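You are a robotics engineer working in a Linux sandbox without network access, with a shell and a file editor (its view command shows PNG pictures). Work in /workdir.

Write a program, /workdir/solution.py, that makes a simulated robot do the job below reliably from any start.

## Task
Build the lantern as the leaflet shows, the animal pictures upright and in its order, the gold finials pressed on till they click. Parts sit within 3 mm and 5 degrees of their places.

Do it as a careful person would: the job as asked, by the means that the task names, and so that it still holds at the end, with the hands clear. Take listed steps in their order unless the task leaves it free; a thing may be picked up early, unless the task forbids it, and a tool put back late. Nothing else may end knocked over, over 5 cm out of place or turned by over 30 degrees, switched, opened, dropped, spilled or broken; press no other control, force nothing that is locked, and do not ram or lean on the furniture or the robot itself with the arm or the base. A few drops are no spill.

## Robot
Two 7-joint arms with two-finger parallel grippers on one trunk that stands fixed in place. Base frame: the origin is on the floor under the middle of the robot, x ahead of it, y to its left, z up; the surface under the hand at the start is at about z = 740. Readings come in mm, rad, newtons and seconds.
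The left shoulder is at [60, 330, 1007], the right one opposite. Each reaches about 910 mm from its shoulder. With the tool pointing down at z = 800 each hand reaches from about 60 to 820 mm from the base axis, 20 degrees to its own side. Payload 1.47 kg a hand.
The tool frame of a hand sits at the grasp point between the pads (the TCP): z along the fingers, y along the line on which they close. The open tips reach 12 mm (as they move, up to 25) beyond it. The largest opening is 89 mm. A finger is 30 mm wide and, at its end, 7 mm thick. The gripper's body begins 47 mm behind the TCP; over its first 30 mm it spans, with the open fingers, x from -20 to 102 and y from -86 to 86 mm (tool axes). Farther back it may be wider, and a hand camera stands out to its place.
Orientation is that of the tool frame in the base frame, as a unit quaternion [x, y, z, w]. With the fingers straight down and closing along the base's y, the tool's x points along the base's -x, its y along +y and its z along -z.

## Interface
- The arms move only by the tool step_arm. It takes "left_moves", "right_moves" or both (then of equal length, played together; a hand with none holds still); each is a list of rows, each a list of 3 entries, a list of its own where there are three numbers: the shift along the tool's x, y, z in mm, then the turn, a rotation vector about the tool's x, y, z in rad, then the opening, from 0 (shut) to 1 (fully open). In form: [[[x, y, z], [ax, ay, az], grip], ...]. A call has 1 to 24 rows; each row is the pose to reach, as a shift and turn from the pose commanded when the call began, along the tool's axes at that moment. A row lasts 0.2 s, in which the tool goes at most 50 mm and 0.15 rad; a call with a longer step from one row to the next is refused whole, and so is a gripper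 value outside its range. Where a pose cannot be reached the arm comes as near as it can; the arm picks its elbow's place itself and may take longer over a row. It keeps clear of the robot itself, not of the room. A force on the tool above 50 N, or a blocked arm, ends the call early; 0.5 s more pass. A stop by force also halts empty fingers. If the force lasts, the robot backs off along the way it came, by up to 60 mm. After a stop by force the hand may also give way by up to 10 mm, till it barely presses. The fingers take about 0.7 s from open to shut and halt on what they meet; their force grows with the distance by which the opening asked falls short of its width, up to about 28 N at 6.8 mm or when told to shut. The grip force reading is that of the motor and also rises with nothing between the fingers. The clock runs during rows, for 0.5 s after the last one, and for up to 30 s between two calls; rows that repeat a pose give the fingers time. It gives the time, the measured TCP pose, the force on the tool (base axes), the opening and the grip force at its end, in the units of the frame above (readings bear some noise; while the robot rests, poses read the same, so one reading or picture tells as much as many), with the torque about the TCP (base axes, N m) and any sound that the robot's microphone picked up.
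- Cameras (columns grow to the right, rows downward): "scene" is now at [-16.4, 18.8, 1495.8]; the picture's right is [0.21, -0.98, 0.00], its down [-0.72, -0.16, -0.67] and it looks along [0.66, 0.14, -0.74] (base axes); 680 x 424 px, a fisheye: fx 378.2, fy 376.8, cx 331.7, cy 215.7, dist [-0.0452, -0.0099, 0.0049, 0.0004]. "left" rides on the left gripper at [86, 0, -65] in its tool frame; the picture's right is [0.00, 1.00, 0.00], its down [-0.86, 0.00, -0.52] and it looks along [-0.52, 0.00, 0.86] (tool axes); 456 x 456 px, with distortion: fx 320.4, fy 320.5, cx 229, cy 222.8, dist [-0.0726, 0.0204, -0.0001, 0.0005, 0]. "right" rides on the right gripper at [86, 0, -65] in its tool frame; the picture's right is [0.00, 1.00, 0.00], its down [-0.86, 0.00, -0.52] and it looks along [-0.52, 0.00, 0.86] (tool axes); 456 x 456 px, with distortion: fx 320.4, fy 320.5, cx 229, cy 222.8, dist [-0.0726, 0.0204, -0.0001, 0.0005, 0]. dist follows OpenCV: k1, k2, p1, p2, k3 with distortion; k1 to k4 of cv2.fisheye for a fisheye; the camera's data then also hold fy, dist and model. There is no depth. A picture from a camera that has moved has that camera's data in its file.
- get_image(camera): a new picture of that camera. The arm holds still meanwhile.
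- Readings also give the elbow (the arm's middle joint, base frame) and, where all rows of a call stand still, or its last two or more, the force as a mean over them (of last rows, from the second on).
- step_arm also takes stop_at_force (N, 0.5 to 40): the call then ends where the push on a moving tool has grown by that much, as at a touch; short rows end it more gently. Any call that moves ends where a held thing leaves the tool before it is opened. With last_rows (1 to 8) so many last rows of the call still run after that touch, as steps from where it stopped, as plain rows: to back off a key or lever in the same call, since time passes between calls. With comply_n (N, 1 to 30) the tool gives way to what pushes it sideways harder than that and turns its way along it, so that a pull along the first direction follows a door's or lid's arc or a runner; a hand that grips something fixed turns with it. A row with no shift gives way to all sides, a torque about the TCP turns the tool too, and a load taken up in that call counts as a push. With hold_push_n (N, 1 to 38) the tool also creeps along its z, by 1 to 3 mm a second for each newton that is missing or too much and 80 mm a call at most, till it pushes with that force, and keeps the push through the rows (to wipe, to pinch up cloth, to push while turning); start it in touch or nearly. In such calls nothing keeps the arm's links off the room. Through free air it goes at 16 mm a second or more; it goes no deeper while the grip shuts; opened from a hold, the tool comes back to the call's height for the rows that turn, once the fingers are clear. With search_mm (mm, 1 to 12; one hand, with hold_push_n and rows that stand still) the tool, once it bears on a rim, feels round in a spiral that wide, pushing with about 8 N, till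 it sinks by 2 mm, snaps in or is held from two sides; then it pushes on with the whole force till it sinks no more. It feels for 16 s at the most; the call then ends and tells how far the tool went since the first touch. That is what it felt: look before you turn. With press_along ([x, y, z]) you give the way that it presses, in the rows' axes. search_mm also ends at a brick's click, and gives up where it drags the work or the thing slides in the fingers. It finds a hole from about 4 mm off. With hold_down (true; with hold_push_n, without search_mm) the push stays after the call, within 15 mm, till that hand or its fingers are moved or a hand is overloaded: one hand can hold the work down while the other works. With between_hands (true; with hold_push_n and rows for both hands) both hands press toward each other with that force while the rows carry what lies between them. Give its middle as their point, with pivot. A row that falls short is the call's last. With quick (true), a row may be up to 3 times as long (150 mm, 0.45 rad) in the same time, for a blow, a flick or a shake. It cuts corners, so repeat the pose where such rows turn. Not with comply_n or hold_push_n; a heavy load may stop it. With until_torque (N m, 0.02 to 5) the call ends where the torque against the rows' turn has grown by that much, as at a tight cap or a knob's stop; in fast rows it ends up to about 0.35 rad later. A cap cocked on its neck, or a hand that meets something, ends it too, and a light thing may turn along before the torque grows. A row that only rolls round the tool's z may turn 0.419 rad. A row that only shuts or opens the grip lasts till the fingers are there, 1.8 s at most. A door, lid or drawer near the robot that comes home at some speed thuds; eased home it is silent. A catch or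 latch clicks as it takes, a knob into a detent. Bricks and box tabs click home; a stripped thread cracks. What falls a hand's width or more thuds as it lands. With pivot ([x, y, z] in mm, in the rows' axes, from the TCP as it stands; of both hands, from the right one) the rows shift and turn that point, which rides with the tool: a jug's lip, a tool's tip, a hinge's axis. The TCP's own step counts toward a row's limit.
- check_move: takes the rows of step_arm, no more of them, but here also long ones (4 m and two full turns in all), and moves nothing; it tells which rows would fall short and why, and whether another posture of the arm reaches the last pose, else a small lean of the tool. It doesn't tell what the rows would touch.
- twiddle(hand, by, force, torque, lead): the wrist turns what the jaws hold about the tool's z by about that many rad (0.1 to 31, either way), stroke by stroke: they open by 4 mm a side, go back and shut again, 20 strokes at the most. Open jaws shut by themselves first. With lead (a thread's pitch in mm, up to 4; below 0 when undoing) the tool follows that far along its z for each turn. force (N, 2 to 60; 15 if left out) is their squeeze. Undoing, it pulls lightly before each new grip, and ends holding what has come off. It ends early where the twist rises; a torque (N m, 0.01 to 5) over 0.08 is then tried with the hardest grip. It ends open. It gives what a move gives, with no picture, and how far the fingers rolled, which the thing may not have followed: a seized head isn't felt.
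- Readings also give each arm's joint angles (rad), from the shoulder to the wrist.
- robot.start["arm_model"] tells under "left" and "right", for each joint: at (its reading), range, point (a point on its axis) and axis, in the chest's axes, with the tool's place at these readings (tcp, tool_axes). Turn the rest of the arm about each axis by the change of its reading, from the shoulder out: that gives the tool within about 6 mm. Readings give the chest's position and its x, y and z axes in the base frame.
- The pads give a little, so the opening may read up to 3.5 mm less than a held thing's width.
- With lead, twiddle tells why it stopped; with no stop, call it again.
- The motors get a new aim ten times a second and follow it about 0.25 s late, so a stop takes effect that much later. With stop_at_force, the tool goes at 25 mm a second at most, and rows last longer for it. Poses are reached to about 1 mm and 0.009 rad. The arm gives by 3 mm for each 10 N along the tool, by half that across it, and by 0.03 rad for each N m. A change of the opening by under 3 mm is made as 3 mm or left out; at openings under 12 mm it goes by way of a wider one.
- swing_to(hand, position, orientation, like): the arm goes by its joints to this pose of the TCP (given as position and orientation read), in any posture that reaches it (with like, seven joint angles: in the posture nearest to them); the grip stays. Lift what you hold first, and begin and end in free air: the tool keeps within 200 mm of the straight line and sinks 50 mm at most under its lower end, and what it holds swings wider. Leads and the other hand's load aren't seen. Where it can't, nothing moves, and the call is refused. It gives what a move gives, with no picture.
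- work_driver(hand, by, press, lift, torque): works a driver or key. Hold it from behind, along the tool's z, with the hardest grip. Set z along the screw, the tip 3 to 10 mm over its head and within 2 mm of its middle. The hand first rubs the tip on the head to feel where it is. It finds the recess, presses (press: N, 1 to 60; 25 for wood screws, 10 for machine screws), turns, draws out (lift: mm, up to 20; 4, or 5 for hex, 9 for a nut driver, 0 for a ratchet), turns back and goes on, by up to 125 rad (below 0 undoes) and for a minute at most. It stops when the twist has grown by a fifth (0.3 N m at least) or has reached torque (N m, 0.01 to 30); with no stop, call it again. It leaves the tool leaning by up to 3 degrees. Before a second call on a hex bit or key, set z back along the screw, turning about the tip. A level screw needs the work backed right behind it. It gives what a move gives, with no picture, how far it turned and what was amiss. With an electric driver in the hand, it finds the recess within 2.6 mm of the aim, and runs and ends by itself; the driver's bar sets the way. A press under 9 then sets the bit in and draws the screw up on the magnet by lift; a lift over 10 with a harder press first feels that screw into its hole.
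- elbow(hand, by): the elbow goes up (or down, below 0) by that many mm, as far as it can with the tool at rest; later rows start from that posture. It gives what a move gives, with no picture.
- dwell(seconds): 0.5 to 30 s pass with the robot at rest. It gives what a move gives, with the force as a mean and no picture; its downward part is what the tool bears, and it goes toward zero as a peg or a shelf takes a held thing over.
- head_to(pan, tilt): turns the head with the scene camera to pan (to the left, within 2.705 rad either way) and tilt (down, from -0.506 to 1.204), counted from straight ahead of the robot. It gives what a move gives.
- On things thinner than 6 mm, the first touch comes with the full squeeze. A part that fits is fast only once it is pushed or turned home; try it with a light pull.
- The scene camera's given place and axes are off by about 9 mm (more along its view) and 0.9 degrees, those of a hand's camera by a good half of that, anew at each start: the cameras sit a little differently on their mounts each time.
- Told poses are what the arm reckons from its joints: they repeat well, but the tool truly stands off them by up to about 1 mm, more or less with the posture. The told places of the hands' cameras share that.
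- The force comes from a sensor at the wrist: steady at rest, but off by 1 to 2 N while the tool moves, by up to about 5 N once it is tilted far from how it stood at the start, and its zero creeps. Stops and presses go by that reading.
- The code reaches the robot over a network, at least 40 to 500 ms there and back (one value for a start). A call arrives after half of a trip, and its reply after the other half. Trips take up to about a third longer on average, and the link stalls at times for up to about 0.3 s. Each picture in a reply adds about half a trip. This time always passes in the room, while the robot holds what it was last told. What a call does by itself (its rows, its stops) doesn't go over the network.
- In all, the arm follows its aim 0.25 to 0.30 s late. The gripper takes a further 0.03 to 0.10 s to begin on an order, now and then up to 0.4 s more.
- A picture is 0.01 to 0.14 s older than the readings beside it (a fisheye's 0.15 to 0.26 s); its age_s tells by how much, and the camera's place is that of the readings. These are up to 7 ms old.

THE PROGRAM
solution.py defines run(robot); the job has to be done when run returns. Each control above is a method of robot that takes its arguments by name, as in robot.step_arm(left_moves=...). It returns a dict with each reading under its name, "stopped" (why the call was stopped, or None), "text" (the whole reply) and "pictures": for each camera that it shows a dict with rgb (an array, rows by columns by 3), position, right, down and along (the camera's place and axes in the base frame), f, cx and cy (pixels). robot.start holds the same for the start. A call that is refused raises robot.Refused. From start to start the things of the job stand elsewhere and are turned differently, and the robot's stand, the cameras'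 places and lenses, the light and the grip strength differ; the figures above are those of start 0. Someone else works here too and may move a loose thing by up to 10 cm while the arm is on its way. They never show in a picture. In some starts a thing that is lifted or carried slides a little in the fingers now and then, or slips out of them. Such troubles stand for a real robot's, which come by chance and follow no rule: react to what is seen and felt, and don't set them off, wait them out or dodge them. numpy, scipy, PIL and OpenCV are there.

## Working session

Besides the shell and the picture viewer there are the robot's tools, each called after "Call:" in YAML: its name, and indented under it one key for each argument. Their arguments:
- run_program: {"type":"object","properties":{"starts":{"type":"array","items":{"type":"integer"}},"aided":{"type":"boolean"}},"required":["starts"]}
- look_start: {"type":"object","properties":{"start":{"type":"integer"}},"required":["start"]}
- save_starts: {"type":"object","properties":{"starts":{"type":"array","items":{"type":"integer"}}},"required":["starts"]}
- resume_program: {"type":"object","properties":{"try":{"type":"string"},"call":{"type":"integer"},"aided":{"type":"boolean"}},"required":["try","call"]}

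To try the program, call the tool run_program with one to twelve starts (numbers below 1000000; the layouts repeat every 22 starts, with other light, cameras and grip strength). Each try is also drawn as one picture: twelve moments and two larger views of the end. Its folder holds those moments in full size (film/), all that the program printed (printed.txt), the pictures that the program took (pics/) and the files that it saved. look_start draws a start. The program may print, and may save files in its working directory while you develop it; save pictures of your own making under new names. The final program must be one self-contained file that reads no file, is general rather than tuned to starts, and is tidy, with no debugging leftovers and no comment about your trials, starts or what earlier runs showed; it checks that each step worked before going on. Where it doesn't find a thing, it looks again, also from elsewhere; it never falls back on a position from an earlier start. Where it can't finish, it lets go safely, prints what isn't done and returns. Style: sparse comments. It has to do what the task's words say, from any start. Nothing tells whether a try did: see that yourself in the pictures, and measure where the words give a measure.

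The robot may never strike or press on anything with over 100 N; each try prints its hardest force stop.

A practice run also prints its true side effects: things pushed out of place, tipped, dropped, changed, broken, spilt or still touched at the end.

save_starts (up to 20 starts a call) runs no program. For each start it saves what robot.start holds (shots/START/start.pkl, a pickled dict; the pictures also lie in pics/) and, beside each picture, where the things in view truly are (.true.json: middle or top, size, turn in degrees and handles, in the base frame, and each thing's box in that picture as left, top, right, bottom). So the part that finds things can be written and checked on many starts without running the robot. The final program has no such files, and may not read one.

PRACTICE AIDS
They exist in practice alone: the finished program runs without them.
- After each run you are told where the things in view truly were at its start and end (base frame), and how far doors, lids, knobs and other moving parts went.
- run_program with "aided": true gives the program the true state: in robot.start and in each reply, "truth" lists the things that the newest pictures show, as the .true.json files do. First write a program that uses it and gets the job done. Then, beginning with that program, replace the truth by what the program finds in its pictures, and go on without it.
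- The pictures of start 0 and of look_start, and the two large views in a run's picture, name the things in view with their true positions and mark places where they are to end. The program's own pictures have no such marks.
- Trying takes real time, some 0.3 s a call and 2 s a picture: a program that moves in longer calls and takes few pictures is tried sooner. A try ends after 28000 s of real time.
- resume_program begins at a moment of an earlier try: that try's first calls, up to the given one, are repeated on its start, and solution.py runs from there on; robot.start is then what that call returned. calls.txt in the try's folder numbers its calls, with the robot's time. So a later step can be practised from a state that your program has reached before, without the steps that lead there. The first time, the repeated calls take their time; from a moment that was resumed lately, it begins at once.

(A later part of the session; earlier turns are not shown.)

```bash
cd /workdir/stage && cat e_world.py f_plan.py
```

```text
# ---------------------------------------------------------------- what stands where

class Thing:
    def __init__(self, shape, T, strayed):
        self.shape, self.T, self.home, self.strayed = shape, T, T, strayed
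        self.failed = []

    @property
    def middle(self):
        return apply(self.T, self.shape.middle)


def distinct(shape, found):
    """Of the (score, pose) pairs, the best at each place."""
    kept = []
    for score, T in sorted(found, key=lambda f: -f[0]):
        if all(norm(apply(T, shape.middle) - apply(other, shape.middle)) > 20 for _, other in kept):
            kept.append((score, T))
    return kept


class World:
    def __init__(self):
        self.things = []
        self.low, self.high = vec(150, -700), vec(1150, 900)

    def add(self, shape, T, strayed=False):
        self.things.append(Thing(shape, T, strayed))
        return self.things[-1]

    def others(self, *without):
        return [(t.shape, t.T) for t in self.things if t not in without]

    def groups(self, *without):
        return [(shape.blocks, T) for shape, T in self.others(*without)]

    def on_table(self, points, margin=0.0):
        return ((points[:, :2] > self.low + margin) & (points[:, :2] < self.high - margin)).all(1)

    def find_table(self, view):
        grid = np.stack(np.meshgrid(np.arange(100, 1300, 4.0), np.arange(-900, 1100, 4.0), [TABLE]), -1)[:, :, 0]
        uv = np.float32(view.project(grid).reshape(grid.shape[:2] + (2,)))
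        tones = cv2.blur(cv2.remap(view.tones, uv, None, cv2.INTER_LINEAR, borderValue=(1, 1, 1)), (3, 3))
        wood = (np.abs(tones[..., 0] + tones[..., 1]) < 0.19) & (tones[..., 2] > -0.7)
        _, labels = cv2.connectedComponents(cv2.morphologyEx(np.uint8(wood), cv2.MORPH_OPEN, np.ones((7, 7))))
        top = labels == 1 + np.argmax(np.bincount(labels.ravel(), minlength=2)[1:])
        x, y = (np.ma.array(grid[..., k], mask=~top) for k in (0, 1))
        self.low = vec(np.percentile(x.min(1).compressed(), 35), np.percentile(y.min(0).compressed(), 30))
        self.high = vec(np.percentile(x.max(1).compressed(), 90), np.percentile(y.max(0).compressed(), 70))

    def fit(self, views, shape, starts, frame, sigma, reach, without=(), close=False):
        """The best fit, and its pose, from starts that may be off by sigma along and about the axes of a frame."""
        views = [v for v in views if v.inside(v.project(apply(starts[0], shape.middle)), -60)[0]] or views
        sights = [Sight(v, shape, self.others(*without), close) for v in views]
        found = []
        for start in starts:
            def moved(x):
                return frame @ nudge(x) @ inv(frame) @ start

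            fit = Fit(sights, lambda x: [inv(v.T) @ moved(x) for v in views], sigma, reach)
            found.append((fit, moved(fit.x)))
        return max(found, key=lambda f: f[0].score)

    def slide(self, views, shape, T, reach, without=()):
        """Fit a thing's place and turn on its level."""
        return self.fit(views, shape, [T], pose(apply(T, shape.middle)), (10, 10, 0, 0, 0, 0.2), reach, without)

    def find(self, views, shape, rests, count=1, near=None, leads=None):
        """(score, pose) for up to `count` things of that shape which aren't known yet, the clearest first."""
        groups = self.groups()
        taken = Boxes(groups)

        def allowed(points):
            free = self.on_table(points)
            for base in (t for t in self.things if t.shape is BASE):
                free &= np.abs(apply(inv(base.T), points)[:, :2]).max(1) > 78
            return free & (near is None or np.hypot(*(points - near[0]).T[:2]) < near[1])

        searches = [Search(view, shape, rests, groups) for view in views]
        hints = []
        for search in searches[:leads]:
            for _, T in distinct(shape, search.candidates(allowed))[:count + 5]:
                contrast, share = np.array([s.correlate(T, 3)[:2] for s in searches]).T
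                hints.append((contrast @ share / (share.sum() + 0.1), T))
        rated = []
        for contrast, T in distinct(shape, hints)[:count + 4]:
            fit, T = self.slide(views, shape, T, 6 * max(s.shrink for s in searches))
            middle = apply(T, [shape.middle])
            if contrast > 0.1 and allowed(middle)[0] and taken.gaps(middle).min() > 6:
                rated.append((contrast * fit.score, T))
        return [found for found in distinct(shape, rated)[:count] if found[0] > 0.05]

    def find_strays(self, views, kind, count, near=None):
        """Add up to `count` parts, however they have come to rest."""
        found = [f for rests in kind.rests for f in self.find(views, kind.shape, rests, count, near)]
        found = [T for score, T in distinct(kind.shape, found)[:count] if not near or score > 0.1]
        # Only its flame tells which way round a lying candle is.
        if kind.shape is CANDLE and found and tilt_of(found[0]) > 1:
            found = [max((found[0], end_for_end(found[0], CANDLE.middle)),
                         key=lambda T: sum(view.shade('gold', apply(T, FLAME)) for view in views))]
        return [self.add(kind.shape, T, True) for T in found]

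    def survey(self, views):
        """Add what stands around the base, the large things first so that they explain their pictures."""
        def place(shape, rests, count=1, leads=None):
            return [self.add(shape, T) for _, T in self.find(views, shape, rests, count, leads=leads)]

        place(LEAFLET, [level((0, 0, TABLE), rad(a)) @ turn(rad(31) * EY) for a in range(-15, 16, 5)], leads=1)
        for shape in (CARTON, PAD):
            place(shape, standing(0, np.pi, 12), leads=1)
        for _, T in self.find(views, POST_ROW, standing(9, np.pi, 24), leads=4):
            self.add(RACK, shift(z=TABLE - T[2, 3]) @ T)
            for k in (-1.5, -0.5, 0.5, 1.5):
                self.add(POST, T @ shift(k * POST_SPACING))
        panes = [pane for name in ('dog', 'bear', 'cat', 'rabbit') for pane in place(PANES[name], standing(6, np.pi, 12))]
        for a, b in combinations(panes, 2):
            if abs(norm(a.middle - b.middle) - PANE_SPACING) < 15:
                self.add(STAND, level(np.r_[(a.middle + b.middle)[:2] / 2, TABLE], heading(a.middle - b.middle)))
        for frame in place(FRAME, standing(16, np.pi / 2, 6)):
            self.add(REST, shift(z=TABLE - frame.T[2, 3]) @ frame.T)
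        for name, count in (('roof', 1), ('candle', 1), ('rail', 4), ('finial', 4)):
            place(KINDS[name].shape, KINDS[name].rests[0], count)


# ---------------------------------------------------------------- planning

HOVER = 75.0
LOOK = 25.0


class Hold:
    """An arm with one grip on a part that is, or counts as being, at the pose T."""

    def __init__(self, cost, arm, grip, T):
        self.cost, self.arm, self.grip, self.T = cost, arm, grip, T

    @property
    def tool(self):
        return self.T @ self.grip


class Room:
    """What the arms have to keep clear of just now, and the ways that this leaves them."""

    def __init__(self, world, arms, groups):
        # A wall runs past the table's right edge, and past the elbow where that stands over its shoulder.
        side = min(world.low[1] - 35, arms[1].chain.shoulder[1] - 135)
        wall = block((-500, 1500), (side - 200, side), (0, 2500))
        self.world, self.arms, self.groups = world, arms, groups
        self.boxes = Boxes(groups + [([wall], np.eye(4))])

    def gaps(self, arm, q, points, radii, enough):
        """Distances of the points on the hand, and of the arm, from the things; and of all from the table."""
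        T, joints, _ = arm.chain.forward(q)
        points = apply(T, points)
        limbs = np.array([joints[3], (joints[3] + joints[4]) / 2, joints[4], joints[6]])
        thick = vec(122, 90, 70, 55)
        return (np.r_[self.boxes.gaps(points, radii, enough), self.boxes.gaps(limbs, thick, enough)],
                min((points[:, 2] - radii).min(), (limbs[:, 2] - thick).min()) - TABLE)

    def stance(self, arm, T, gap, rise):
        """The cost of coming down to the tool pose T from `rise` above it."""
        points, radii = hand_points(gap, 6)
        if (apply(T, points)[:, 2] - radii).min() < TABLE + 0.7:
            return np.inf
        q, cost = arm.chain.posture(raised(T, rise)), 0.0
        for height in (rise, rise / 2, 15, 0):
            q = None if q is None else arm.chain.solve(raised(T, height), q)
            if q is None or abs(q[6]) > arm.chain.high[6] - 0.1:
                return np.inf
            gaps = self.gaps(arm, q, points, radii, 12)[0]
            if gaps.min() < 0.3:
                return np.inf
            cost = max(cost, (above(10 - gaps) ** 2).sum() / 25 + 6 * above(0.85 - q[3]))
        return cost

    def hold(self, kind, arm, grip, T, rise=None):
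        """The best way to take a part at T or, coming from `rise` above, to put it there."""
        gap, best = kind.release if rise else kind.opening, Hold(np.inf, arm, grip, T)
        for (cost, askew), S in product(kind.askew[:1] if rise else kind.askew, kind.turns):
            if cost < best.cost:
                there = T @ askew @ S
                lift = TABLE + 1.2 - apply(there @ grip, hand_points(gap, 6)[0])[:, 2].min()
                there = raised(there, lift) if cost and 0 < lift < 6 else there
                cost += self.stance(arm, there @ grip, gap, rise or HOVER)
                best = Hold(cost, arm, grip, there) if cost < best.cost else best
        return best

    def holds(self, kind, T, rise=None, failed=()):
        """All the workable holds at T, the cheapest first."""
        found = []
        for (cost, grip), arm in product(kind.grips, self.arms):
            found.append(self.hold(kind, arm, grip, T, rise))
            found[-1].cost += cost / 2 + sum(0.7 + 2 * (h.grip is grip) for h in failed if h.arm is arm)
        return sorted((h for h in found if h.cost < np.inf), key=lambda h: h.cost)

    def match(self, kind, holds, T, rise=None, bound=np.inf):
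        """The cheapest of the holds that also works at T: the cost of both, that hold and the one at T."""
        best = bound, None, None
        for hold in holds:
            if hold.cost < best[0]:
                other = self.hold(kind, hold.arm, hold.grip, T, rise)
                if hold.cost + other.cost < best[0]:
                    best = hold.cost + other.cost, hold, other
        return best

    def spots(self, kind):
        """Poses in which a part can be set down on the table for a while, those between the arms first."""
        grid = np.array([(x, y, TABLE + 10) for x in np.arange(90, 400, 50) + self.world.low[0]
                         for y in np.arange(self.world.low[1] + 200, self.world.high[1] - 200, 50)])
        grid = grid[self.boxes.distances(grid).min(0) > norm(kind.shape.points.max(0)[:2]) + 45]
        grid = grid[np.argsort(np.hypot(grid[:, 0] - 400, grid[:, 1]))[:12]]
        return [[shift(x, y) @ rest for rest in kind.rests[0]] for x, y, _ in grid]

    def relay(self, kind, takes, puts):
        """The cost and the four holds for going by way of the table."""
        best = np.inf, None
        for n, poses in enumerate(self.spots(kind)):
            if best[0] < takes[0].cost + puts[0].cost + 2 + 2 * n:
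                break
            for T in poses:
                second, put, again = self.match(kind, puts[:4], T, None, best[0] - takes[0].cost)
                if put:
                    first, take, down = self.match(kind, takes[:4], T, HOVER, best[0] - second)
                    best = (first + second, [take, down, again, put]) if take else best
        return best

    def passing(self, kind, giver, receiver):
        """The two holds for passing a part from one hand's grip to the other's."""
        yaw = np.pi / 2 * np.sign(giver.arm.chain.shoulder[1]) - heading(apply(giver.grip, -200 * EZ))
        options = []
        for x in (400, 460):
            T = level((x, 0, TABLE + 180), yaw)
            give = Hold(self.stance(giver.arm, T @ giver.grip, kind.opening, 20), giver.arm, giver.grip, T)
            beside = Room(self.world, self.arms, self.groups + [(hand_blocks(kind.release), give.tool)])
            options.append([give, beside.hold(kind, receiver.arm, receiver.grip, T)])
        return min(options, key=lambda pair: pair[0].cost + pair[1].cost)

    def handover(self, kind, takes, puts):
        """The cost and the holds for passing a pane, taken by its end, to the other hand and maybe back."""
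        best = np.inf, None
        for take, put in product(takes, puts):
            if take.cost + put.cost < best[0] and take.grip[0, 3] > 25:
                helper = [Hold(0.0, arm, END_GRIP, None) for arm in self.arms if arm not in (take.arm, put.arm)]
                hands = [take, *helper, put]
                holds = [take, *(h for a, b in zip(hands, hands[1:]) for h in self.passing(kind, a, b)), put]
                cost = sum(h.cost for h in holds) + 4 * len(helper)
                best = (cost, holds) if cost < best[0] else best
        return best

    def vantage(self, arm, point, distance, lean=0.0, side=0.0, spin=0.0):
        """A tool pose from which the camera looks at the point; `side` and `spin` count from straight outward."""
        out = point - arm.chain.shoulder
        side += heading(out)
        for back, more in sorted(product((0, 12, 25, 40), range(-120, 121, 30)), key=lambda c: c[0] + abs(c[1]) / 2):
            R = rot(lean * cross(EZ, vec(np.cos(side), np.sin(side), 0)) + rad(back) * unit(cross(out, EZ)))
            camera = pose(point, R) @ from_above((0, 0, 0), heading(out) + spin + rad(more)) @ turn(np.pi / 2 * EZ)
            T = camera @ shift(z=-distance) @ inv(MOUNT)
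            q = arm.chain.posture(T)
            if q is not None and q[3] > 0.75 and self.gaps(arm, q, *hand_points(89, 20), 40)[0].min() > 20:
                return T
        return None

    def lifts(self, arm, T, q):
        """Straight ways up from T, or back along the tool: for each its end and the postures on it."""
        inward = unit((arm.chain.shoulder - pos(T)) * (1, 1, 0))
        found = [(T, [q])]
        for height in (60, 130, 200):
            for way in (EZ, EZ + 0.3 * inward, EZ + 0.6 * inward, EZ - T[:3, 2]):
                top, postures = shift(*(height / way[2] * way)) @ T, [q]
                for S in between(T, top, 20) if arm.chain.posture(top) is not None else ():
                    postures.append(None if postures[-1] is None else arm.chain.solve(S, postures[-1]))
                if len(postures) > 1 and postures[-1] is not None:
                    found.append((top, postures))
        return found

    def route(self, arm, goal, load):
        """A way to the goal: the pose to rise to, the postures to swing through and the pose to sink from."""
        points, radii = hand_points(round(arm.opening), 20)
        points, radii = np.vstack([points, load]), np.r_[radii, np.zeros(len(load))]

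        def clearance(postures):
            return min(min(gaps.min(), table) for gaps, table in (self.gaps(arm, q, points, radii, 30) for q in postures))

        def ends(T, q):
            """The roomiest lift to each height, and how much tighter it is than T itself."""
            here, best = min(clearance([q]), 10), {}
            for top, postures in self.lifts(arm, T, q):
                height, room = round(top[2, 3] - T[2, 3]), clearance(postures)
                if room > min(here, 2) - 1 and above(here - room) < best.get(height, (np.inf,))[0] - 1:
                    best[height] = above(here - room), top, postures[-1]
            return here, best

        last = arm.chain.posture(goal)
        if last is None:
            raise Trouble('out of reach for the %s arm' % arm.name)
        (start, ups), (end, downs) = ends(arm.aim, arm.q), ends(goal, last)
        hubs = [arm.chain.posture(from_above(arm.chain.shoulder + (ahead, -inward * arm.chain.shoulder[1], 130), 0))
                for ahead, inward in ((370, 0.3), (470, 0))]
        best = -np.inf, None
        for hub, (up, down) in product([None] + hubs, sorted(product(ups, downs), key=sum)):
            (loss, A, first), (more, B, _) = ups[up], downs[down]
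            postures = [first, arm.chain.posture(B)]
            if hub is not None:
                postures.insert(1, np.r_[hub[:6], (first[6] + postures[1][6]) / 2])
            room = clearance(np.vstack([np.linspace(a, b, 2 + int(np.abs(a - b).max() / 0.05))
                                        for a, b in zip(postures, postures[1:])]))
            if room > min(start, end, 7) - 1 and room - 2 * max(loss, more) > best[0] + 1:
                best = room - 2 * max(loss, more), (A, postures, B)
            if best[0] > 20:
                break
        if best[1] is None:
            raise Trouble('no free way for the %s arm' % arm.name)
        return best[1]


def plan(world, arms, kind, parts, places):
    """Which of the parts to bring to one of the places, and the holds on its way: two for each carry."""
    rooms = {part: Room(world, arms, world.groups(part)) for part in parts}
    takes = ({arm.part: [Hold(0.0, arm, arm.grip, arm.part.T)] for arm in arms if arm.part} or
             {part: rooms[part].holds(kind, part.T, failed=part.failed) for part in parts})
    parts = sorted((p for p in takes if takes[p]), key=lambda p: takes[p][0].cost)
    best, rise = (np.inf, None), max(kind.entry + LOOK, HOVER)
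    for part, T in product(parts, places):
        cost, take, put = rooms[part].match(kind, takes[part], T, rise, best[0])
        best = (cost, (part, [take, put])) if take else best
    if best[0] > (30 if kind.shape in (POST, FRAME) else 7):
        for part, T in product(parts, places):
            puts = rooms[part].holds(kind, T, rise)
            by_way = rooms[part].handover if kind.thin else rooms[part].relay
            cost, holds = by_way(kind, takes[part], puts) if puts else (np.inf, None)
            if holds:
                best = min(best, (cost + 4, (part, holds)), key=lambda option: option[0])
                break
    if best[1] is None:
        raise Trouble('no grip reaches it')
    return best[1]
```

```bash
cd /workdir/stage && sed -n 1,290p g_job.py
```

```text
# ---------------------------------------------------------------- looking and getting about

PARKS = {'left': from_above((260, 540, 1100), rad(45)), 'right': from_above((400, -330, 1100), 0)}
OVERVIEW = {'left': ((-200, 450), (60, 420), (100, 90), (-200, 70)), 'right': ((-190, -350), (70, -330))}
WRIST = block(55, 55, (-330, -190))


class Worker:
    def __init__(self, robot):
        self.bot, self.world = Bot(robot), World()
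        self.cameras = {name: Camera() for name in ('scene', 'left', 'right')}
        self.unexplored = [([block(2000, 2000, (0, 170))], shift(z=TABLE))]
        self.base, self.built = None, {}

    def look(self, arm=None):
        """A view from an arm's camera or, without one, from the head."""
        name = arm.name if arm else 'scene'
        self.bot.call('dwell', seconds=0.5)
        picture = self.bot.call('get_image', camera=name)['pictures'][name]
        axes = np.column_stack([picture[key] for key in ('right', 'down', 'along')])
        told = arm.at @ MOUNT if arm else pose(picture['position'], rot(rotvec(axes)))
        hands = [(finger_blocks(a.gap + 2.8 * bool(a.part)) + BODY * (a is not arm), a.at) for a in self.bot.arms]
        return View(picture, told, self.cameras[name], hands)

    def room(self, arm, *without):
        other = self.bot.other(arm)
        return Room(self.world, self.bot.arms, self.world.groups(arm.part, *without) + self.unexplored +
                    [(hand_blocks(other.gap) + [WRIST], other.at)])

    def go(self, arm, goal):
        distance, bend = apart(arm.aim, goal)
        if distance > 10 or bend > 0.06:
            load = apply(arm.part.T, skin(arm.part.shape.blocks, 12)) if arm.part else np.zeros((0, 3))
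            A, postures, B = self.room(arm).route(arm, goal, apply(inv(arm.at), np.vstack([load, load - 18 * EZ])))
            if A is not arm.aim:
                arm.move(A, within=5)
            steps = [q for a, b in zip(postures, postures[1:])
                     for q in np.linspace(a, b, 2 + int(np.abs(a - b)[:6].max() / 0.9))[1:]]
            for q in steps[:-1]:
                arm.swing(arm.chain.forward(q)[0], q)
            arm.swing(B, steps[-1])
        if apart(arm.aim, goal)[0] > 2:
            arm.move(goal)

    def park(self, arm):
        self.go(arm, PARKS[arm.name])

    def travel(self, arm, goal):
        other = self.bot.other(arm)
        if not other.part:
            self.park(other)
        self.go(arm, goal)

    def views_of(self, arm, *aims):
        """Views from those of the vantages that the arm can get to."""
        views = []
        for aim in aims:
            T = self.room(arm).vantage(arm, *aim)
            try:
                if T is not None:
                    self.travel(arm, T)
                    views.append(self.look(arm))
            except Lost:
                raise
            except Trouble as trouble:
                print('skipped a view:', trouble)
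        return views

    def overview(self, arm):
        middle = (self.world.low + self.world.high) / 2
        return self.views_of(arm, *[(np.r_[middle + spot, TABLE], 450) for spot in OVERVIEW[arm.name]])

    def scene(self):
        for arm in self.bot.arms:
            self.park(arm)
        return self.look()

    def calibrate(self, arm, views):
        """Find how the camera sits on the hand, from the open fingertips and from the base seen from all round."""
        middle, ring = pos(self.base.T) + DECK * EZ, rad(vec(0, 72, 144, -144, -72))
        views = views + self.views_of(arm, *[(middle + 45 * vec(np.sin(a), np.cos(a), 0), 320, rad(20), a, spin)
                                             for a, spin in zip(ring, rad(vec(0, 70, 130, -130, -70)))])
        camera, sigma = self.cameras[arm.name], (5, 5, 8, 0.008, 0.008, 0.008)
        tips = [Sight(view, OPEN_TIPS) for view in views[-4:]]
        for sight in tips:
            sight.screens = Boxes([(KNUCKLES, sight.view.told @ inv(MOUNT))])
        first = Fit(tips, lambda x: [inv(MOUNT @ nudge(x))] * len(tips), sigma, 30).x
        camera.fix = nudge(first)
        views = [v for v in views if v.inside(v.project(middle), 20)[0]]
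        B = self.world.slide(views, BASE, self.base.T, 22, [self.base])[1]

        def poses(x):
            fix, base = nudge(x[:6]), B @ level(x[6:9], x[9])
            return ([inv(MOUNT @ fix)] * len(tips) +
                    [inv(shift(*off) @ view.told @ fix) @ base for view, off in zip(views, x[10:].reshape(-1, 3))])

        fit = Fit(tips + [Sight(view, BASE) for view in views], poses,
                  sigma + (3, 3, 0.6, 0.01) + (0.35,) * 3 * len(views), 7, first)
        if len(views) < 3 or fit.score < 0.5:
            raise Trouble('the %s camera does not show the base clearly' % arm.name)
        camera.fix, self.base.T = nudge(fit.x[:6]), B @ level((fit.x[6], fit.x[7], 0), fit.x[9])

    def find_base(self, views):
        for view in views:
            for score, T in self.world.find([view], BASE, standing(0, np.pi / 2, 6)):
                if score > 0.2:
                    return level(pos(T), wrap(yaw_of(T), np.pi / 2))
        raise Trouble('the base is not to be seen')

    def survey(self):
        self.bot.call('head_to', pan=0.15, tilt=0.85)
        self.world.find_table(self.look())
        views = [self.scene()]
        self.world.find_table(views[0])
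        self.world.things, self.base = [], None
        for arm in self.bot.arms:
            arm.jaws(FULL_GAP)
            own = self.overview(arm)
            views += own
            self.base = self.base or self.world.add(BASE, self.find_base(views))
            self.calibrate(arm, own)
        head = views[0]
        head.camera.fix = nudge(Fit([Sight(head, BASE)], lambda x: [inv(head.told @ nudge(x)) @ self.base.T],
                                    (5, 5, 8, 0.012, 0.012, 0.012), 15).x)
        self.world.survey(views)
        self.built, self.unexplored = {self.base: np.eye(4)}, []

    def loose(self, kind):
        return [t for t in self.world.things if t.shape is kind.shape and t not in self.built]

    def free_arm(self, point):
        arm = min((a for a in self.bot.arms if not a.part), key=lambda a: norm(point - a.chain.shoulder))
        arm.jaws(FULL_GAP)
        return arm

    def views_around(self, point):
        point = np.r_[point[:2], TABLE]
        return self.views_of(self.free_arm(point), (point, 420), (point, 420, rad(20), np.pi / 2))

    def sweep(self):
        """Look all over the table for the parts that aren't known."""
        views = [self.scene()]
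        for arm in self.bot.arms:
            if not arm.part:
                arm.jaws(FULL_GAP)
                views += self.overview(arm)
        for kind in KINDS.values():
            missing = len(kind.places) - sum(t.shape is kind.shape for t in self.world.things)
            if missing > 0:
                self.world.find_strays(views, kind, missing)

    def seek(self, kind, part):
        """Look for a part that went astray: first around where it was, then all over the table."""
        self.world.things.remove(part)
        views = self.views_around(part.middle)
        found = views and self.world.find_strays(views, kind, 1, (part.middle, 160))
        if not found:
            self.sweep()
        elif norm(found[0].middle - part.middle) < 20:
            found[0].failed = part.failed

    def seek_lantern(self):
        views = self.views_around(pos(self.base.T))
        things, self.world.things = self.world.things, [t for t in self.world.things if t not in self.built]
        try:
            self.shift_lantern(self.find_base(views))
        finally:
            self.world.things = things

    def shift_lantern(self, B):
        for thing, place in self.built.items():
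            thing.T = raised(B, TABLE - B[2, 3]) @ place

    def sharpen(self, views, part, T):
        """Of the level poses around T, the one at which most of the part's edges show."""
        sights = [Sight(view, part.shape, self.world.others(part), True) for view in views]
        shifts = apply(turn(yaw_of(views[-1].T) * EZ), np.mgrid[-4:4.1:0.4, -8:8.1:0.4, :1].reshape(3, -1).T)
        middle = pose(apply(T, part.shape.middle))
        turned = [middle @ turn(rad(a) * EZ) @ inv(middle) @ T for a in (0, -2, 2)]
        shown = np.array([sum(sight.evidence(S, shifts) for sight in sights) for S in turned])
        a, k = np.unravel_index(np.argmax(shown), shown.shape)
        return shift(*shifts[k]) @ turned[a]

    def locate(self, kind, part, views):
        """Measure a loose part, or one in the other hand, from close by."""
        T, middle = part.T, shift(*kind.shape.middle)
        starts, frame, sigma = [T], pose(part.middle), (6, 6, 0.2, 0, 0, 0.15)
        held = any(arm.part is part for arm in self.bot.arms)
        if held:
            starts, frame, sigma = [raised(T, -z) for z in (0, 7, 14)], T @ middle, (1.5, 1.5, 3, 0.01, 0.01, 0.01)
        elif kind.thin:
            frame, sigma = T, (3, 4, 0.2, 0.06, 0, 0.1)
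        elif T[2, 0] > 0.7 and kind.shape is not CANDLE:
            starts.append(end_for_end(T, kind.shape.middle))

        def refine(about, spread):
            rough = self.world.fit(views, kind.shape, starts, about, spread, 22, [part])[1]
            rough = self.sharpen(views, part, rough)
            return self.world.fit(views, kind.shape, [rough], about, np.array(spread) / 3, 3, [part], True)

        fit, T = refine(frame, sigma)
        if kind.thin and not held:
            T = level(pos(T), yaw_of(T))
        if part.strayed and not held:
            leaning = refine(pose(part.middle), (8, 8, 8, 0.12, 0.12, 0.15))
            fit, T = leaning if leaning[0].score > fit.score + 0.18 else (fit, T)
        if fit.score < 0.4 or fit.count < 20:
            raise Lost(part)
        return T

    def has_slid(self, arm, height, ledge):
        """Whether a held part that bears at that height has slid down in the fingers and is in, not on the ledge."""
        part, ahead = arm.part, unit(cross(arm.at[:3, 1], EZ))
        sight = Sight(self.look(arm), part.shape, self.world.others(part), True)
        along, down = np.mgrid[-2.5:2.6:0.25, -2:2.1:0.25].reshape(2, -1, 1)
        inside, caught = (sight.evidence(part.T, along * ahead - (down + slide) * EZ, 0).max()
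                          for slide in (height, above(height - ledge - 1)))
        return inside > 1.1 * caught

    def measure_lantern(self, view):
        """The pose of the base as this view and its arm have it; once the frame is on, that counts."""
        top = [t for t in self.built if t.shape is FRAME]
        marks = top or [t for t in self.built if t.shape in (BASE, POST)]
        sights = [Sight(view, t.shape, self.world.others(t), bool(top)) for t in marks]
        B = self.base.T
        fit = Fit(sights, lambda x: [inv(view.T) @ B @ level(x[:3], x[3]) @ self.built[t] for t in marks],
                  (3, 3, 0.5, 0.015), 10)
        if fit.score < 0.35:
            raise Lost(self.base)
        ahead = unit(view.T[:3, 2] * (1, 1, 0))
        depth = B[:3, :3] @ fit.x[:3] @ ahead
        B = B @ level(fit.x[:3], fit.x[3])
        # A low camera tells distance poorly.
        if top and view.T[2, 2] > -0.7 and abs(depth) < 3.5:
            B = shift(*(-depth * ahead)) @ B
        self.shift_lantern(B)
        return B

    def shows(self, part, view):
        """Whether the view shows a built-in part at its place."""
        middle = shift(*part.shape.middle)
        goal = self.measure_lantern(view) @ self.built[part]
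        fit, T = self.world.fit([view], part.shape, [goal], goal @ middle, (1, 1, 1, 0.015, 0.015, 0.02), 5, [part], True)
        distance, bend = apart(T @ middle, goal @ middle)
        return fit.score > 0.5 and distance < 2.5 and bend < 0.06


# ---------------------------------------------------------------- building

# A thin edge or a point gets a few mm in between the shut fingertips; if they sink lower than this, nothing is there.
MISSING = -6.5


class Guess:
    """Where an opening may truly lie, counted from its measured place, after the tries that missed it."""

    spots = np.mgrid[-5:5.1:0.25, -5:5.1:0.25].reshape(2, -1).T

    def __init__(self):
        self.chance = (1 + self.spots ** 2 @ (0.14, 0.22)) ** -3

    def fits(self, offsets):
        return np.exp(-(((self.spots - offsets[..., None, :]) / 1.0) ** 4).sum(-1))

    def best(self):
        return self.spots[np.argmax(self.fits(self.spots) @ self.chance)]

    def missed(self, offset, end):
        """`end` is 1 or -1 where the part bore on that end of its x axis, else 0."""
        self.chance *= 1 - 0.9 * self.fits(offset)
        if end:
            self.chance *= np.where(end * (offset - self.spots)[:, 0] > 0.6, 1, 0.1)


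class Builder(Worker):
    def take(self, kind, part, hold, planned):
        """Take the part, which the hold expects to be at the pose `planned`."""
        arm, giver, relative = hold.arm, self.bot.other(hold.arm), inv(planned) @ hold.T
        part.failed.append(hold)
        hover, views = raised(part.T @ relative @ hold.grip, HOVER), []
        inward = np.sign(hover[:3, 1] @ (arm.chain.shoulder - pos(hover)))
        # One view from above shows neither the face of a pane nor how a stray part leans.
        for aside in (45 * inward, 0) if kind.thin or part.strayed else (0,):
            self.travel(arm, hover @ shift(y=aside))
            arm.jaws(kind.opening)
            views.append(self.look(arm))
        T = self.locate(kind, part, views)
        distance, bend = apart(part.T @ relative @ hold.grip, T @ relative @ hold.grip)
```

```bash
cd /workdir/stage && sed -n 290,560p g_job.py; cat x_dev.py
```

```text
        distance, bend = apart(part.T @ relative @ hold.grip, T @ relative @ hold.grip)
        tool = T @ relative @ hold.grip
        if giver.part is not part:
            part.T = part.home = T
            if distance > 15 or bend > 0.25 or self.room(arm, part).stance(arm, tool, kind.opening, HOVER) == np.inf:
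                raise Trouble('it lies otherwise than it seemed')
        arm.move(raised(tool, HOVER - 12), step=6)
        if arm.feel(tool, 5, 5):
            arm.withdraw(60 * EZ)
            raise Trouble('the fingers met something on their way down')
        arm.jaws(0)
        wedged = tilt_of(relative) > 0.1 and 1.5 < arm.gap - kind.width < 8
        if abs(arm.gap - kind.width) > 1.5 + kind.width / 15 and not wedged:
            arm.jaws(kind.opening)
            arm.withdraw(HOVER * EZ)
            raise Trouble('the fingers missed it')
        if giver.part is part:
            giver.let_go(kind.opening)
            giver.withdraw(-HOVER * giver.at[:3, 2])
        gripped = T if wedged else T @ relative
        gripped = raised(gripped, (apply(T, kind.shape.middle) - apply(gripped, kind.shape.middle))[2])
        off = inv(tool) @ arm.at
        arm.part, arm.width, part.failed, part.strayed = part, arm.gap, [], False
        arm.grip = inv(gripped) @ tool @ pose(pos(off) * (1, 0, 1), rot(rotvec(off[:3, :3]) * EY))
        arm.withdraw(HOVER * EZ)
        if wedged:
            self.put_aside(kind, arm, self.room(arm).spots(kind))
            raise Trouble('it had to be fetched out to get a straight grip')

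    def lower(self, arm, goal, height, force):
        """Bring the held part down on its goal from a height till it bears; gives how far above the goal it is."""
        tool = goal @ arm.grip
        start = raised(arm.at, above(tool[2, 3] + height + 9 - arm.at[2, 3]))
        arm.send([start] + between(start, raised(tool, height + 9), 8) + [raised(tool, height + h) for h in (7, 5)])
        arm.feel(raised(tool, -10), force, 2.5 if height > 70 else 1.3)
        return arm.part.T[2, 3] - goal[2, 3]

    def bearing_end(self, arm):
        """Lean a little on a part that has caught: 1 or -1 for the end of its x axis that bears, else 0."""
        force, moment = arm.force, arm.moment
        arm.feel(raised(arm.aim, -4), 15, 2)
        push = max(arm.force[2] - force[2], 2)
        point = pos(arm.at) + 1000 * cross(EZ, arm.moment - moment) / push
        end = apply(inv(arm.part.T), point)[0]
        return np.sign(end) * (abs(end) > 20)

    def feel_in(self, kind, arm, goal, ledge, push):
        """Lower the held part to its goal, trying around it while it catches on the ledge; gives its height."""
        guess, height, looked = Guess(), arm.part.T[2, 3] - goal[2, 3] - 9, np.inf
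        for _ in range(20):
            offset = guess.best()
            height = self.lower(arm, goal @ shift(*offset), height, push)
            # Deep in the socket's chamfer a firmer push takes a post in; elsewhere it would tilt it in the fingers.
            if kind.shape is POST and 0.6 * ledge < height < ledge + 1.3:
                arm.feel(raised(arm.at, -height - 10), 8, 1.3)
                height = arm.part.T[2, 3] - goal[2, 3]
            if height < 0.6 * ledge:
                return height
            if height < kind.may_slide and abs(height - looked) > 3:
                if self.has_slid(arm, height, ledge):
                    return height
                looked = height
            guess.missed(offset, self.bearing_end(arm) if kind.shape is RAIL else 0)
        arm.withdraw(LOOK * EZ)
        raise Trouble('it does not go in')

    def set_down(self, kind, arm, T):
        part = arm.part
        self.travel(arm, raised(T, 45) @ arm.grip)
        self.feel_in(kind, arm, T, 14, 3.5)
        arm.let_go(kind.release)
        part.T = T
        arm.withdraw(HOVER * EZ)

    def put_aside(self, kind, arm, spots):
        """Put the held part down on the first of the spots where that works; a spot is a list of poses."""
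        room = self.room(arm)
        for poses in spots[:5]:
            hold = min((room.hold(kind, arm, arm.grip, T, HOVER) for T in poses), key=lambda h: h.cost)
            try:
                if hold.cost < 10:
                    return self.set_down(kind, arm, hold.T)
            except Lost:
                raise
            except Trouble as trouble:
                print('putting it down:', trouble)
        raise Trouble('there is no place to put it down')

    def seat(self, kind, arm, place):
        """Feel the held part into its place and let go; tells whether it surely went all the way."""
        part = arm.part
        self.travel(arm, raised(self.base.T @ place, kind.entry + LOOK) @ arm.grip)
        goal = self.measure_lantern(self.look(arm)) @ place
        try:
            height = self.feel_in(kind, arm, goal, kind.ledge, kind.push)
            if height > 2.5:
                arm.feel(raised(arm.at, -height - 12), 12, 2.5)
                height = part.T[2, 3] - goal[2, 3]
        except Lost:
            print('it slipped out over its place')
            height = np.inf
        arm.let_go(kind.release)
        self.built[part], part.T = place, self.base.T @ place
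        arm.withdraw(HOVER * EZ)
        return abs(height) < 2.5

    def press(self, part, near, forces, clicks):
        """Press on a built-in part with the shut fingertips, harder each time, till there is one more click.

        Gives the arm that did it, and how far the part then stands above its place.
        """
        low, high = max(part.shape.blocks, key=lambda b: b[1, 2])
        top = apply(part.T, np.r_[(low + high)[:2] / 2, high[2]])
        room, options = Room(self.world, self.bot.arms, self.world.groups(part)), []
        for arm, spin in product(self.bot.arms, rad(np.arange(0, 360, 30))):
            T = from_above(top, heading(top - arm.chain.shoulder) + spin) @ shift(z=-reach_of_tips(0))
            cost = room.stance(arm, T, 0, 50) + abs(np.sin(spin)) - np.cos(spin) / 4 + 2 * (arm is not near)
            options.append((cost, arm, T))
        cost, arm, T = min(options, key=lambda option: option[0])
        if cost == np.inf:
            raise Trouble('the fingertips cannot get at it')
        arm.jaws(0)
        self.travel(arm, raised(T, 40))
        height = 25
        for force in (*forces, 0):
            arm.send([raised(arm.at, 3), raised(T, height + 10), raised(T, height + 7), raised(T, height + 5)])
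            arm.feel(raised(T, -9), 3, 2.5)
            height = arm.at[2, 3] - T[2, 3]
            if not force or height < MISSING or self.bot.clicks > clicks:
                break
            arm.feel(raised(arm.at, -50), force, 2)
        arm.withdraw(50 * EZ)
        return arm, height

    def secure(self, kind, part, arm, sure, clicks):
        """Check a part that has been let go at its place, and press it home where that is needed."""
        if kind.shape is FINIAL:
            arm, height = self.press(part, arm, (15, 25, 35, 40), clicks)
        elif self.shows(part, self.look(arm)) and sure:
            return
        else:
            arm, height = self.press(part, arm, (10,), self.bot.clicks)
        if MISSING < height < 3.5:
            self.measure_lantern(self.look(arm))
            if kind.shape is FINIAL and self.bot.clicks == clicks:
                print('a finial was pressed as hard as can be, but was not heard to click')
            return
        print('it stands too high' if height > 0 else 'it is not at its place')
        del self.built[part]
        part.T = raised(part.T, height)
        if height < 0:
            self.world.things.remove(part)

    def vacant(self, kind):
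        taken = [place for part, place in self.built.items() if part.shape is kind.shape]
        return [place for place in kind.places if all(apart(place, other)[0] > 10 for other in taken)]

    def stand_up(self, kind, part):
        """Take a part that lies on its side, turn it upright and pass it to the other hand."""
        toppled, room = TOPPLED[kind.shape], Room(self.world, self.bot.arms, self.world.groups(part))
        takes = ([Hold(0.0, arm, arm.grip, part.T) for arm in self.bot.arms if arm.part] or
                 room.holds(toppled, part.T, failed=part.failed))
        best = np.inf, None
        for take, (cost, grip) in product(takes, kind.grips):
            if take.cost + cost < best[0]:
                holds = [take, *room.passing(kind, take, Hold(0.0, self.bot.other(take.arm), grip, None))]
                best = min(best, (cost + sum(h.cost for h in holds), holds), key=lambda option: option[0])
        if best[1] is None:
            raise Trouble('no grip can stand it up')
        take, give, again = best[1]
        if not take.arm.part:
            self.take(toppled, part, take, part.T)
        self.travel(give.arm, give.T @ give.arm.grip)
        self.take(kind, part, again, give.T)

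    def install(self, kind):
        """Bring one part to a vacant place; gives what `secure` needs to know."""
        if not self.loose(kind):
            self.sweep()
        if not self.loose(kind):
            raise Trouble('it is not to be seen')
        holder = next((arm for arm in self.bot.arms if arm.part), None)
        for part in self.loose(kind) if kind.shape in TOPPLED else ():
            if (holder.part is part and holder.grip[2, 2] > -0.6) if holder else tilt_of(part.T) > 1:
                self.stand_up(kind, part)
                break
        B = self.base.T
        part, holds = plan(self.world, self.bot.arms, kind, self.loose(kind), [B @ place for place in self.vacant(kind)])
        if not holds[0].arm.part:
            self.take(kind, part, holds[0], part.T)
        for down, again in zip(holds[1::2], holds[2::2]):
            if kind.thin:
                self.travel(down.arm, down.T @ down.arm.grip)
            else:
                self.set_down(kind, down.arm, down.T)
            self.take(kind, part, again, down.T)
        arm, clicks = holds[-1].arm, self.bot.clicks
        return part, arm, self.seat(kind, arm, inv(B) @ holds[-1].T), clicks

    def recover(self, kind, trouble, tries):
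        holder = next((arm for arm in self.bot.arms if arm.part), None)
        if isinstance(trouble, Lost) and trouble.part is self.base:
            self.seek_lantern()
        elif isinstance(trouble, Lost) and not holder:
            self.seek(kind, trouble.part)
        elif holder and tries % (4 if kind.shape is POST else 2) == 0:
            self.put_aside(kind, holder, [[holder.part.home]] + ([] if kind.thin else self.room(holder).spots(kind)))
        elif not holder and tries % 3 == 0:
            for part in self.loose(kind):
                self.seek(kind, part)

    def persist(self, name, step, *arguments):
        """Carry out a step with a kind of part, putting right what goes wrong."""
        last = None
        for tries in range(10):
            try:
                if last:
                    self.recover(KINDS[name], last, tries)
                return step(KINDS[name], *arguments)
            except Trouble as trouble:
                print('%s: %s' % (name, trouble))
                last = trouble
        raise last

    def build(self):
        for last in (False, False, True):
            try:
                self.survey()
                break
            except Trouble as trouble:
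                print('survey:', trouble)
                if last:
                    raise
        for name, kind in KINDS.items():
            for _ in range(len(kind.places) + 4):
                if self.vacant(kind):
                    self.persist(name, self.secure, *self.persist(name, self.install))
            if self.vacant(kind):
                raise Trouble('the %s does not stay in its place' % name)

    def leave(self):
        """Put down what is still held, take the hands away and tell what isn't done."""
        for arm in sorted(self.bot.arms, key=lambda a: not a.part):
            try:
                if arm.part:
                    kind = next(k for k in KINDS.values() if k.shape is arm.part.shape)
                    self.put_aside(kind, arm, [[arm.part.home]] + self.room(arm).spots(kind))
                self.park(arm)
            except Trouble as trouble:
                print('%s arm: %s' % (arm.name, trouble))
        undone = ['%d x %s' % (len(self.vacant(kind)), name) for name, kind in KINDS.items() if self.vacant(kind)]
        print('not built in: ' + ', '.join(undone) if undone else 'the lantern is built')


def run(robot):
    builder = Builder(robot)
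    try:
        builder.build()
    except Exception as error:
        print('giving up:', error)
    builder.leave()


# ---- development logging
import pickle, time, traceback
np.set_printoptions(precision=1, suppress=True, linewidth=200)
NAMES = {id(k.shape): n for n, k in KINDS.items()}
NAMES.update({id(globals()[n]): n for n in ('BASE', 'LEAFLET', 'CARTON', 'PAD', 'RACK', 'STAND', 'REST', 'POST_ROW')})
DEV = dict(n=0, truth=[], looks=[], t0=time.time(), depth=0, out=None, pics=0)
def P(*a):
    if DEV['out'] is None: DEV['out'] = open('log.txt', 'w')
    _print(*a, file=DEV['out'], flush=True)
import builtins
_print = builtins.print
def print(*a):
    P('!!', *a); _print(*a)
def wrapm(cls, name):
    def deco(f):
        orig = getattr(cls, name)
        setattr(cls, name, lambda *a, **k: f(orig, *a, **k))
    return deco
def err(shape, T):
    key = NAMES[id(shape)]; m = apply(T, shape.middle)
    c = [t for t in DEV['truth'] if key in t['name'] and 'stand' not in t['name'] and 'rack' not in t['name'] and 'rest' not in t['name']]
    if not c: return ''
    t = min(c, key=lambda t: norm(np.array(t['centre']) - m))
    return 'ERR %s' % (m - t['centre'] + (0, 0, 13 * (key == 'candle')))
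class Spy:
    def __init__(s, robot): s.r = robot; s.start = robot.start; s.Refused = robot.Refused
    def __getattr__(s, name):
        def call(**kw):
            DEV['n'] += 1
            try: r = getattr(s.r, name)(**kw)
            except s.Refused as e: P(' REFUSED', name, e); raise
            if name == 'get_image':
                t = r.get('truth'); DEV['truth'] = (t['things'] if isinstance(t, dict) else t) or []; DEV['pic'] = r['pictures'][kw['camera']]
            elif name not in ('dwell', 'head_to') or 'heard' in r['text']:
                h = 'right' if 'right_moves' in kw or kw.get('hand') == 'right' else 'left'
                rows = kw.get(h + '_moves', [])
                extra = ' | '.join(l for l in r['text'].split('\n') if l and not l.startswith(('left', 'right', 'time_s', 'chest', 'head')))[:200]
                st = r['stopped'] or ''
                P('  ', DEV['n'], name[:5], h[0], len(rows), kw.get('stop_at_force', ''), 't%.0f' % r['time_s'], np.array(r[h + '_position']), 'F', np.array(r[h + '_force']),
                  'g', r[h + '_finger_gap'], 'STOP' if 'force on the tool changed' in st else st, '' if st and 'heard' not in extra else extra)
            return r
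        return call
@wrapm(Worker, 'look')
def _(orig, s, arm=None):
    v = orig(s, arm)
    pic = dict(DEV['pic']); pic['rgb'] = cv2.imencode('.png', np.ascontiguousarray(pic['rgb']))[1]
    DEV['looks'].append(dict(n=DEV['n'], cam=arm.name if arm else 'scene', pic=pic, told=v.told, hands=v.hands, camera=dict(v.camera.__dict__), truth=DEV['truth'],
        things=[(NAMES[id(t.shape)], t.T.copy(), s.built.get(t)) for t in s.world.things], table=(s.world.low, s.world.high),
        held=[s.world.things.index(a.part) if a.part else None for a in s.bot.arms], q=[a.q for a in s.bot.arms]))
    P(' look', len(DEV['looks']) - 1, arm.name if arm else 'scene', 'call', DEV['n'])
    return v
@wrapm(World, 'find')
def _(orig, s, views, shape, *a, **k):
    DEV['depth'] += 1; r = orig(s, views, shape, *a, **k); DEV['depth'] -= 1
    P(' find', NAMES[id(shape)], [('%.2f' % sc, *np.round(pos(T)[:2]).astype(int).tolist()) for sc, T in r])
    return r
@wrapm(World, 'fit')
def _(orig, s, views, shape, starts, *a, **k):
    f, T = orig(s, views, shape, starts, *a, **k)
    if not DEV['depth']:
        import sys
        D = inv(starts[0]) @ T
        P(' FIT', sys._getframe(2).f_code.co_name, NAMES[id(shape)], '%.2f %d' % (f.score, f.count), 'moved', apply(T, shape.middle) - apply(starts[0], shape.middle),
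          'deg', np.degrees(rotvec(D[:3, :3])), 'swell %.2f' % f.swell, err(shape, T))
    return f, T
_Fit = Fit
class Fit(_Fit):
    def __init__(s, *a, **k):
        _Fit.__init__(s, *a, **k); DEV['fit'] = s
@wrapm(Worker, 'measure_lantern')
def _(orig, s, view, *a):
    try: return orig(s, view, *a)
    finally:
        f = DEV['fit']; P(' LANTERN %.2f %d' % (f.score, f.count), f.x[:3], '%.2f deg' % np.degrees(f.x[3]), 'swell %.2f' % f.swell, '->', pos(s.base.T)[:2], '%.2f' % np.degrees(yaw_of(s.base.T)))
@wrapm(Worker, 'has_slid')
def _(orig, s, arm, height, ledge):
    DEV['ev'] = []; r = orig(s, arm, height, ledge); P(' SLID', r, np.array(DEV['ev']), err(arm.part.shape, arm.part.T)); return r
@wrapm(Sight, 'evidence')
def _(orig, s, *a):
    r = orig(s, *a); DEV.setdefault('ev', []).append(r.max()); return r
@wrapm(Worker, 'calibrate')
def _(orig, s, arm, views):
    try: return orig(s, arm, views)
    finally:
        f = DEV['fit']; P(' CAL', arm.name, '%.2f %d' % (f.score, f.count), f.x[:3], np.degrees(f.x[3:6]).round(2).tolist(), 'spread', f.spread[:3].round(2).tolist(), np.degrees(f.spread[3:6]).round(2).tolist(),
          'base', pos(s.base.T)[:2], 'z %.2f yaw %.2f swell %.2f' % (f.x[8], np.degrees(yaw_of(s.base.T)), f.swell))
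@wrapm(World, 'find_table')
def _(orig, s, v):
    orig(s, v); P(' table', s.low, s.high)
@wrapm(Builder, 'lower')
def _(orig, s, arm, goal, height, force, *a):
    r = orig(s, arm, goal, height, force, *a); P(' LOWER', NAMES[id(arm.part.shape)], 'from %.0f short %.1f' % (height, r), 'off', pos(arm.part.T)[:2] - pos(goal)[:2]); return r
@wrapm(Builder, 'bearing_end')
def _(orig, s, arm):
    m = arm.moment; r = orig(s, arm); P(' END', r, (arm.moment - m).round(2).tolist()); return r
@wrapm(Guess, 'missed')
def _(orig, s, offset, end):
    orig(s, offset, end); P(' MISSED', offset, 'next', s.best())
@wrapm(Builder, 'press')
def _(orig, s, part, *a):
    c = s.bot.clicks; r = orig(s, part, *a); P(' PRESS', NAMES[id(part.shape)], r[0].name, 'height %.1f clicks' % r[1], s.bot.clicks - c); return r
@wrapm(Builder, 'shows')
def _(orig, s, part, *a):
    r = orig(s, part, *a)
    if not r: P(' NOT SHOWN')
    return r
_plan = plan
def plan(world, arms, kind, parts, places):
    t = time.time(); part, holds = _plan(world, arms, kind, parts, places)
    P('PLAN', NAMES[id(kind.shape)], pos(part.T)[:2].round(), '->', pos(holds[-1].T)[:2].round(), ['%s%d:%.1f' % (h.arm.name[0], ([g[1] is h.grip for g in kind.grips] + [True]).index(True), h.cost) for h in holds],
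      '%.0fs' % (time.time() - t), 'call', DEV['n'], 'real %.0f' % (time.time() - DEV['t0']))
    return part, holds
@wrapm(Builder, 'build')
def _(orig, s):
    try: return orig(s)
    except Trouble: raise
    except Exception: P(traceback.format_exc()); _print('EXCEPTION'); raise
@wrapm(Builder, 'stand_up')
def _(orig, s, kind, part):
    P('!! stand up', NAMES[id(kind.shape)], part.middle); return orig(s, kind, part)
_run = run
def run(robot):
    DEV.update(n=0, truth=[], looks=[], t0=time.time(), depth=0, out=None)
    try: _run(Spy(robot))
    except Exception: P(traceback.format_exc()); _print('EXCEPTION')
    finally:
        P('END real %.0f calls %d' % (time.time() - DEV['t0'], DEV['n'])); pickle.dump(DEV['looks'], open('looks.pkl', 'wb'))
```

```bash
cd /workdir && cat sm.py | head -40; ls runs | tail -20; grep -n -B30 -A25 "no place to put" runs/037_start4411/log.txt | sed -n 1,110p
```

```text
import sys,re,glob
for d in sorted(sum([glob.glob('/workdir/runs/%s*'%a) for a in sys.argv[1:]],[])):
    out=[];cur=None
    for l in open(d+'/log.txt'):
        w=l.split()
        if not w: continue
        if w[0]=='PLAN': out.append(' '+w[1][:3]+('*' if l.count("'")>4 else ''))
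        elif w[0]=='LOWER': out.append(':%.0f'%float(w[5]))
        elif w[0]=='PRESS': out.append('P%.0f%s'%(float(w[4]),'c'*int(w[6])))
        elif w[0]=='SLID': out.append('S'+w[1][0]+re.search(r'\[.*?\]',l).group(0).replace(' ',','))
        elif w[0]=='NOT': out.append('?')
        elif w[0]=='REFUSED': out.append('R')
        elif w[0]=='!!': out.append('<'+' '.join(w[1:])[:44].split(': ')[-1][:22]+'>')
        elif w[0]=='END' and w[1]=='real': out.append(' '+w[2]+'s')
        elif w[0]=='Traceback': out.append(' EXC')
    print(d.split('/')[-1],''.join(out).replace(':-0',':0'))
032_start1082
033_start2204
033_start2205
033_start2206
033_start2207
033_start2208
033_start2210
034_start0
035_start103
035_start1036
035_start2204
035_start2205
036_start0
036_start17
037_start4409
037_start4411
037_start4414
037_start4415
037_start4416
037_start4419
687-   605 step_ l 9 8 t1254 [525.6 215.5 926.2] F [-0.3 -0.3  0.1] g 17.2 STOP 
688- LOWER finial from 28 short 1.6 off [ 2.  -0.4]
689-   606 step_ l 1  t1256 [524.  216.1 925.7] F [ 0.1 -0.1 -0.6] g 28.3  
690-   607 step_ l 8  t1258 [ 523.9  215.7 1000.9] F [ 0.1 -0.4 -0.6] g 28.3  
691-   608 step_ l 1  t1259 [ 524.1  216.  1001.2] F [ 0.1 -0.2 -0.6] g 0.0  
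692-   609 swing l 0  t1263 [537.5 202.2 987.1] F [ 0.1 -0.4 -0.5] g 0.0  
693-   610 step_ l 4  t1265 [537.7 202.  977.2] F [ 0.3 -0.5 -0.5] g 0.0  
694-   611 step_ l 16 3 t1268 [537.2 202.8 948.1] F [ 0.3 -0.3  0.2] g 0.0 STOP 
695-   612 step_ l 24 15 t1270 [540.  202.4 948. ] F [-0.1 -0.2  1.2] g 0.0 STOP 
696-   613 step_ l 4  t1272 [537.8 202.8 952. ] F [ 0.1 -0.3 -0.4] g 0.0  
697-   614 step_ l 6 3 t1274 [538.2 202.4 948.1] F [ 0.2 -0.3  0. ] g 0.0 STOP 
698-   615 step_ l 24 25 t1276 [541.  202.1 947. ] F [-0.2  0.   1.1] g 0.0 STOP heard: snap | stopped in row 11 (left hand): the force on the tool changed by as much as was asked; the commanded pose now lies on the row's line, as far along as the tool got
699-   616 step_ l 4  t1278 [537.9 202.5 952.3] F [ 0.1 -0.3 -0.3] g 0.0  
700-   617 step_ l 6 3 t1280 [538.  202.3 946.9] F [ 0.2 -0.2  0.4] g 0.0 STOP 
701-   618 step_ l 8  t1282 [536.9 202.5 997.2] F [ 0.2 -0.4 -0.5] g 0.0  
702- PRESS finial left height -0.1 clicks 1
703- look 86 left call 620
704- LANTERN 0.77 344 [-0.6 -0.4  0.1] -0.43 deg swell 0.00 -> [589.1 150.4] -0.13
705-PLAN finial [698.  96.] -> [537.  99.] ['l0:12.5', 'l0:0.0', 'l5:0.0', 'l5:2.0'] 5s call 620 real 1556
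706-   621 swing l 0  t1291 [ 621.   154.2 1001.4] F [ 0.  -0.3 -0.6] g 0.0  
707-   622 swing l 0  t1294 [672.2 104.1 974.9] F [ 0.2 -0.2 -0.4] g 0.0  
708-   623 step_ l 4  t1295 [708.5  90.6 845. ] F [ 0.1 -0.1 -1. ] g 0.0  
709-   624 step_ l 1  t1297 [708.4  90.6 844.9] F [ 0.3 -0.4 -0.4] g 34.0  
710- look 87 left call 626
711- FIT refine finial 0.90 60 moved [ 0.9 -0.3 -0. ] deg [-5.3 -0.  -0. ] swell -0.62 
712- FIT refine finial 0.88 59 moved [-0.3 -0.  -0. ] deg [-1.1  0.  -0. ] swell -0.54 
713-   627 step_ l 2  t1300 [709.5  90.5 834.1] F [ 0.3 -0.4 -0.3] g 34.0  
714-   628 step_ l 13 5 t1303 [708.5  91.1 769. ] F [ 0.4 -0.5 -0.1] g 34.0  
715-   629 step_ l 1  t1304 [708.5  91.1 769. ] F [ 0.3 -0.5 -0.3] g 22.1  
716-   630 step_ l 8  t1307 [709.   90.7 844.5] F [ 0.4 -0.8 -1.2] g 22.1  
717:!! finial: there is no place to put it down
718-!! finial: no grip reaches it
719:!! finial: there is no place to put it down
720-!! finial: no grip reaches it
721:!! finial: there is no place to put it down
722-!! finial: no grip reaches it
723:!! finial: there is no place to put it down
724-!! finial: no grip reaches it
725:!! finial: there is no place to put it down
726-!! finial: no grip reaches it
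727-!! giving up: no grip reaches it
728:!! left arm: there is no place to put it down
729-!! not built in: 1 x finial, 1 x roof
730-END real 1664 calls 630
```

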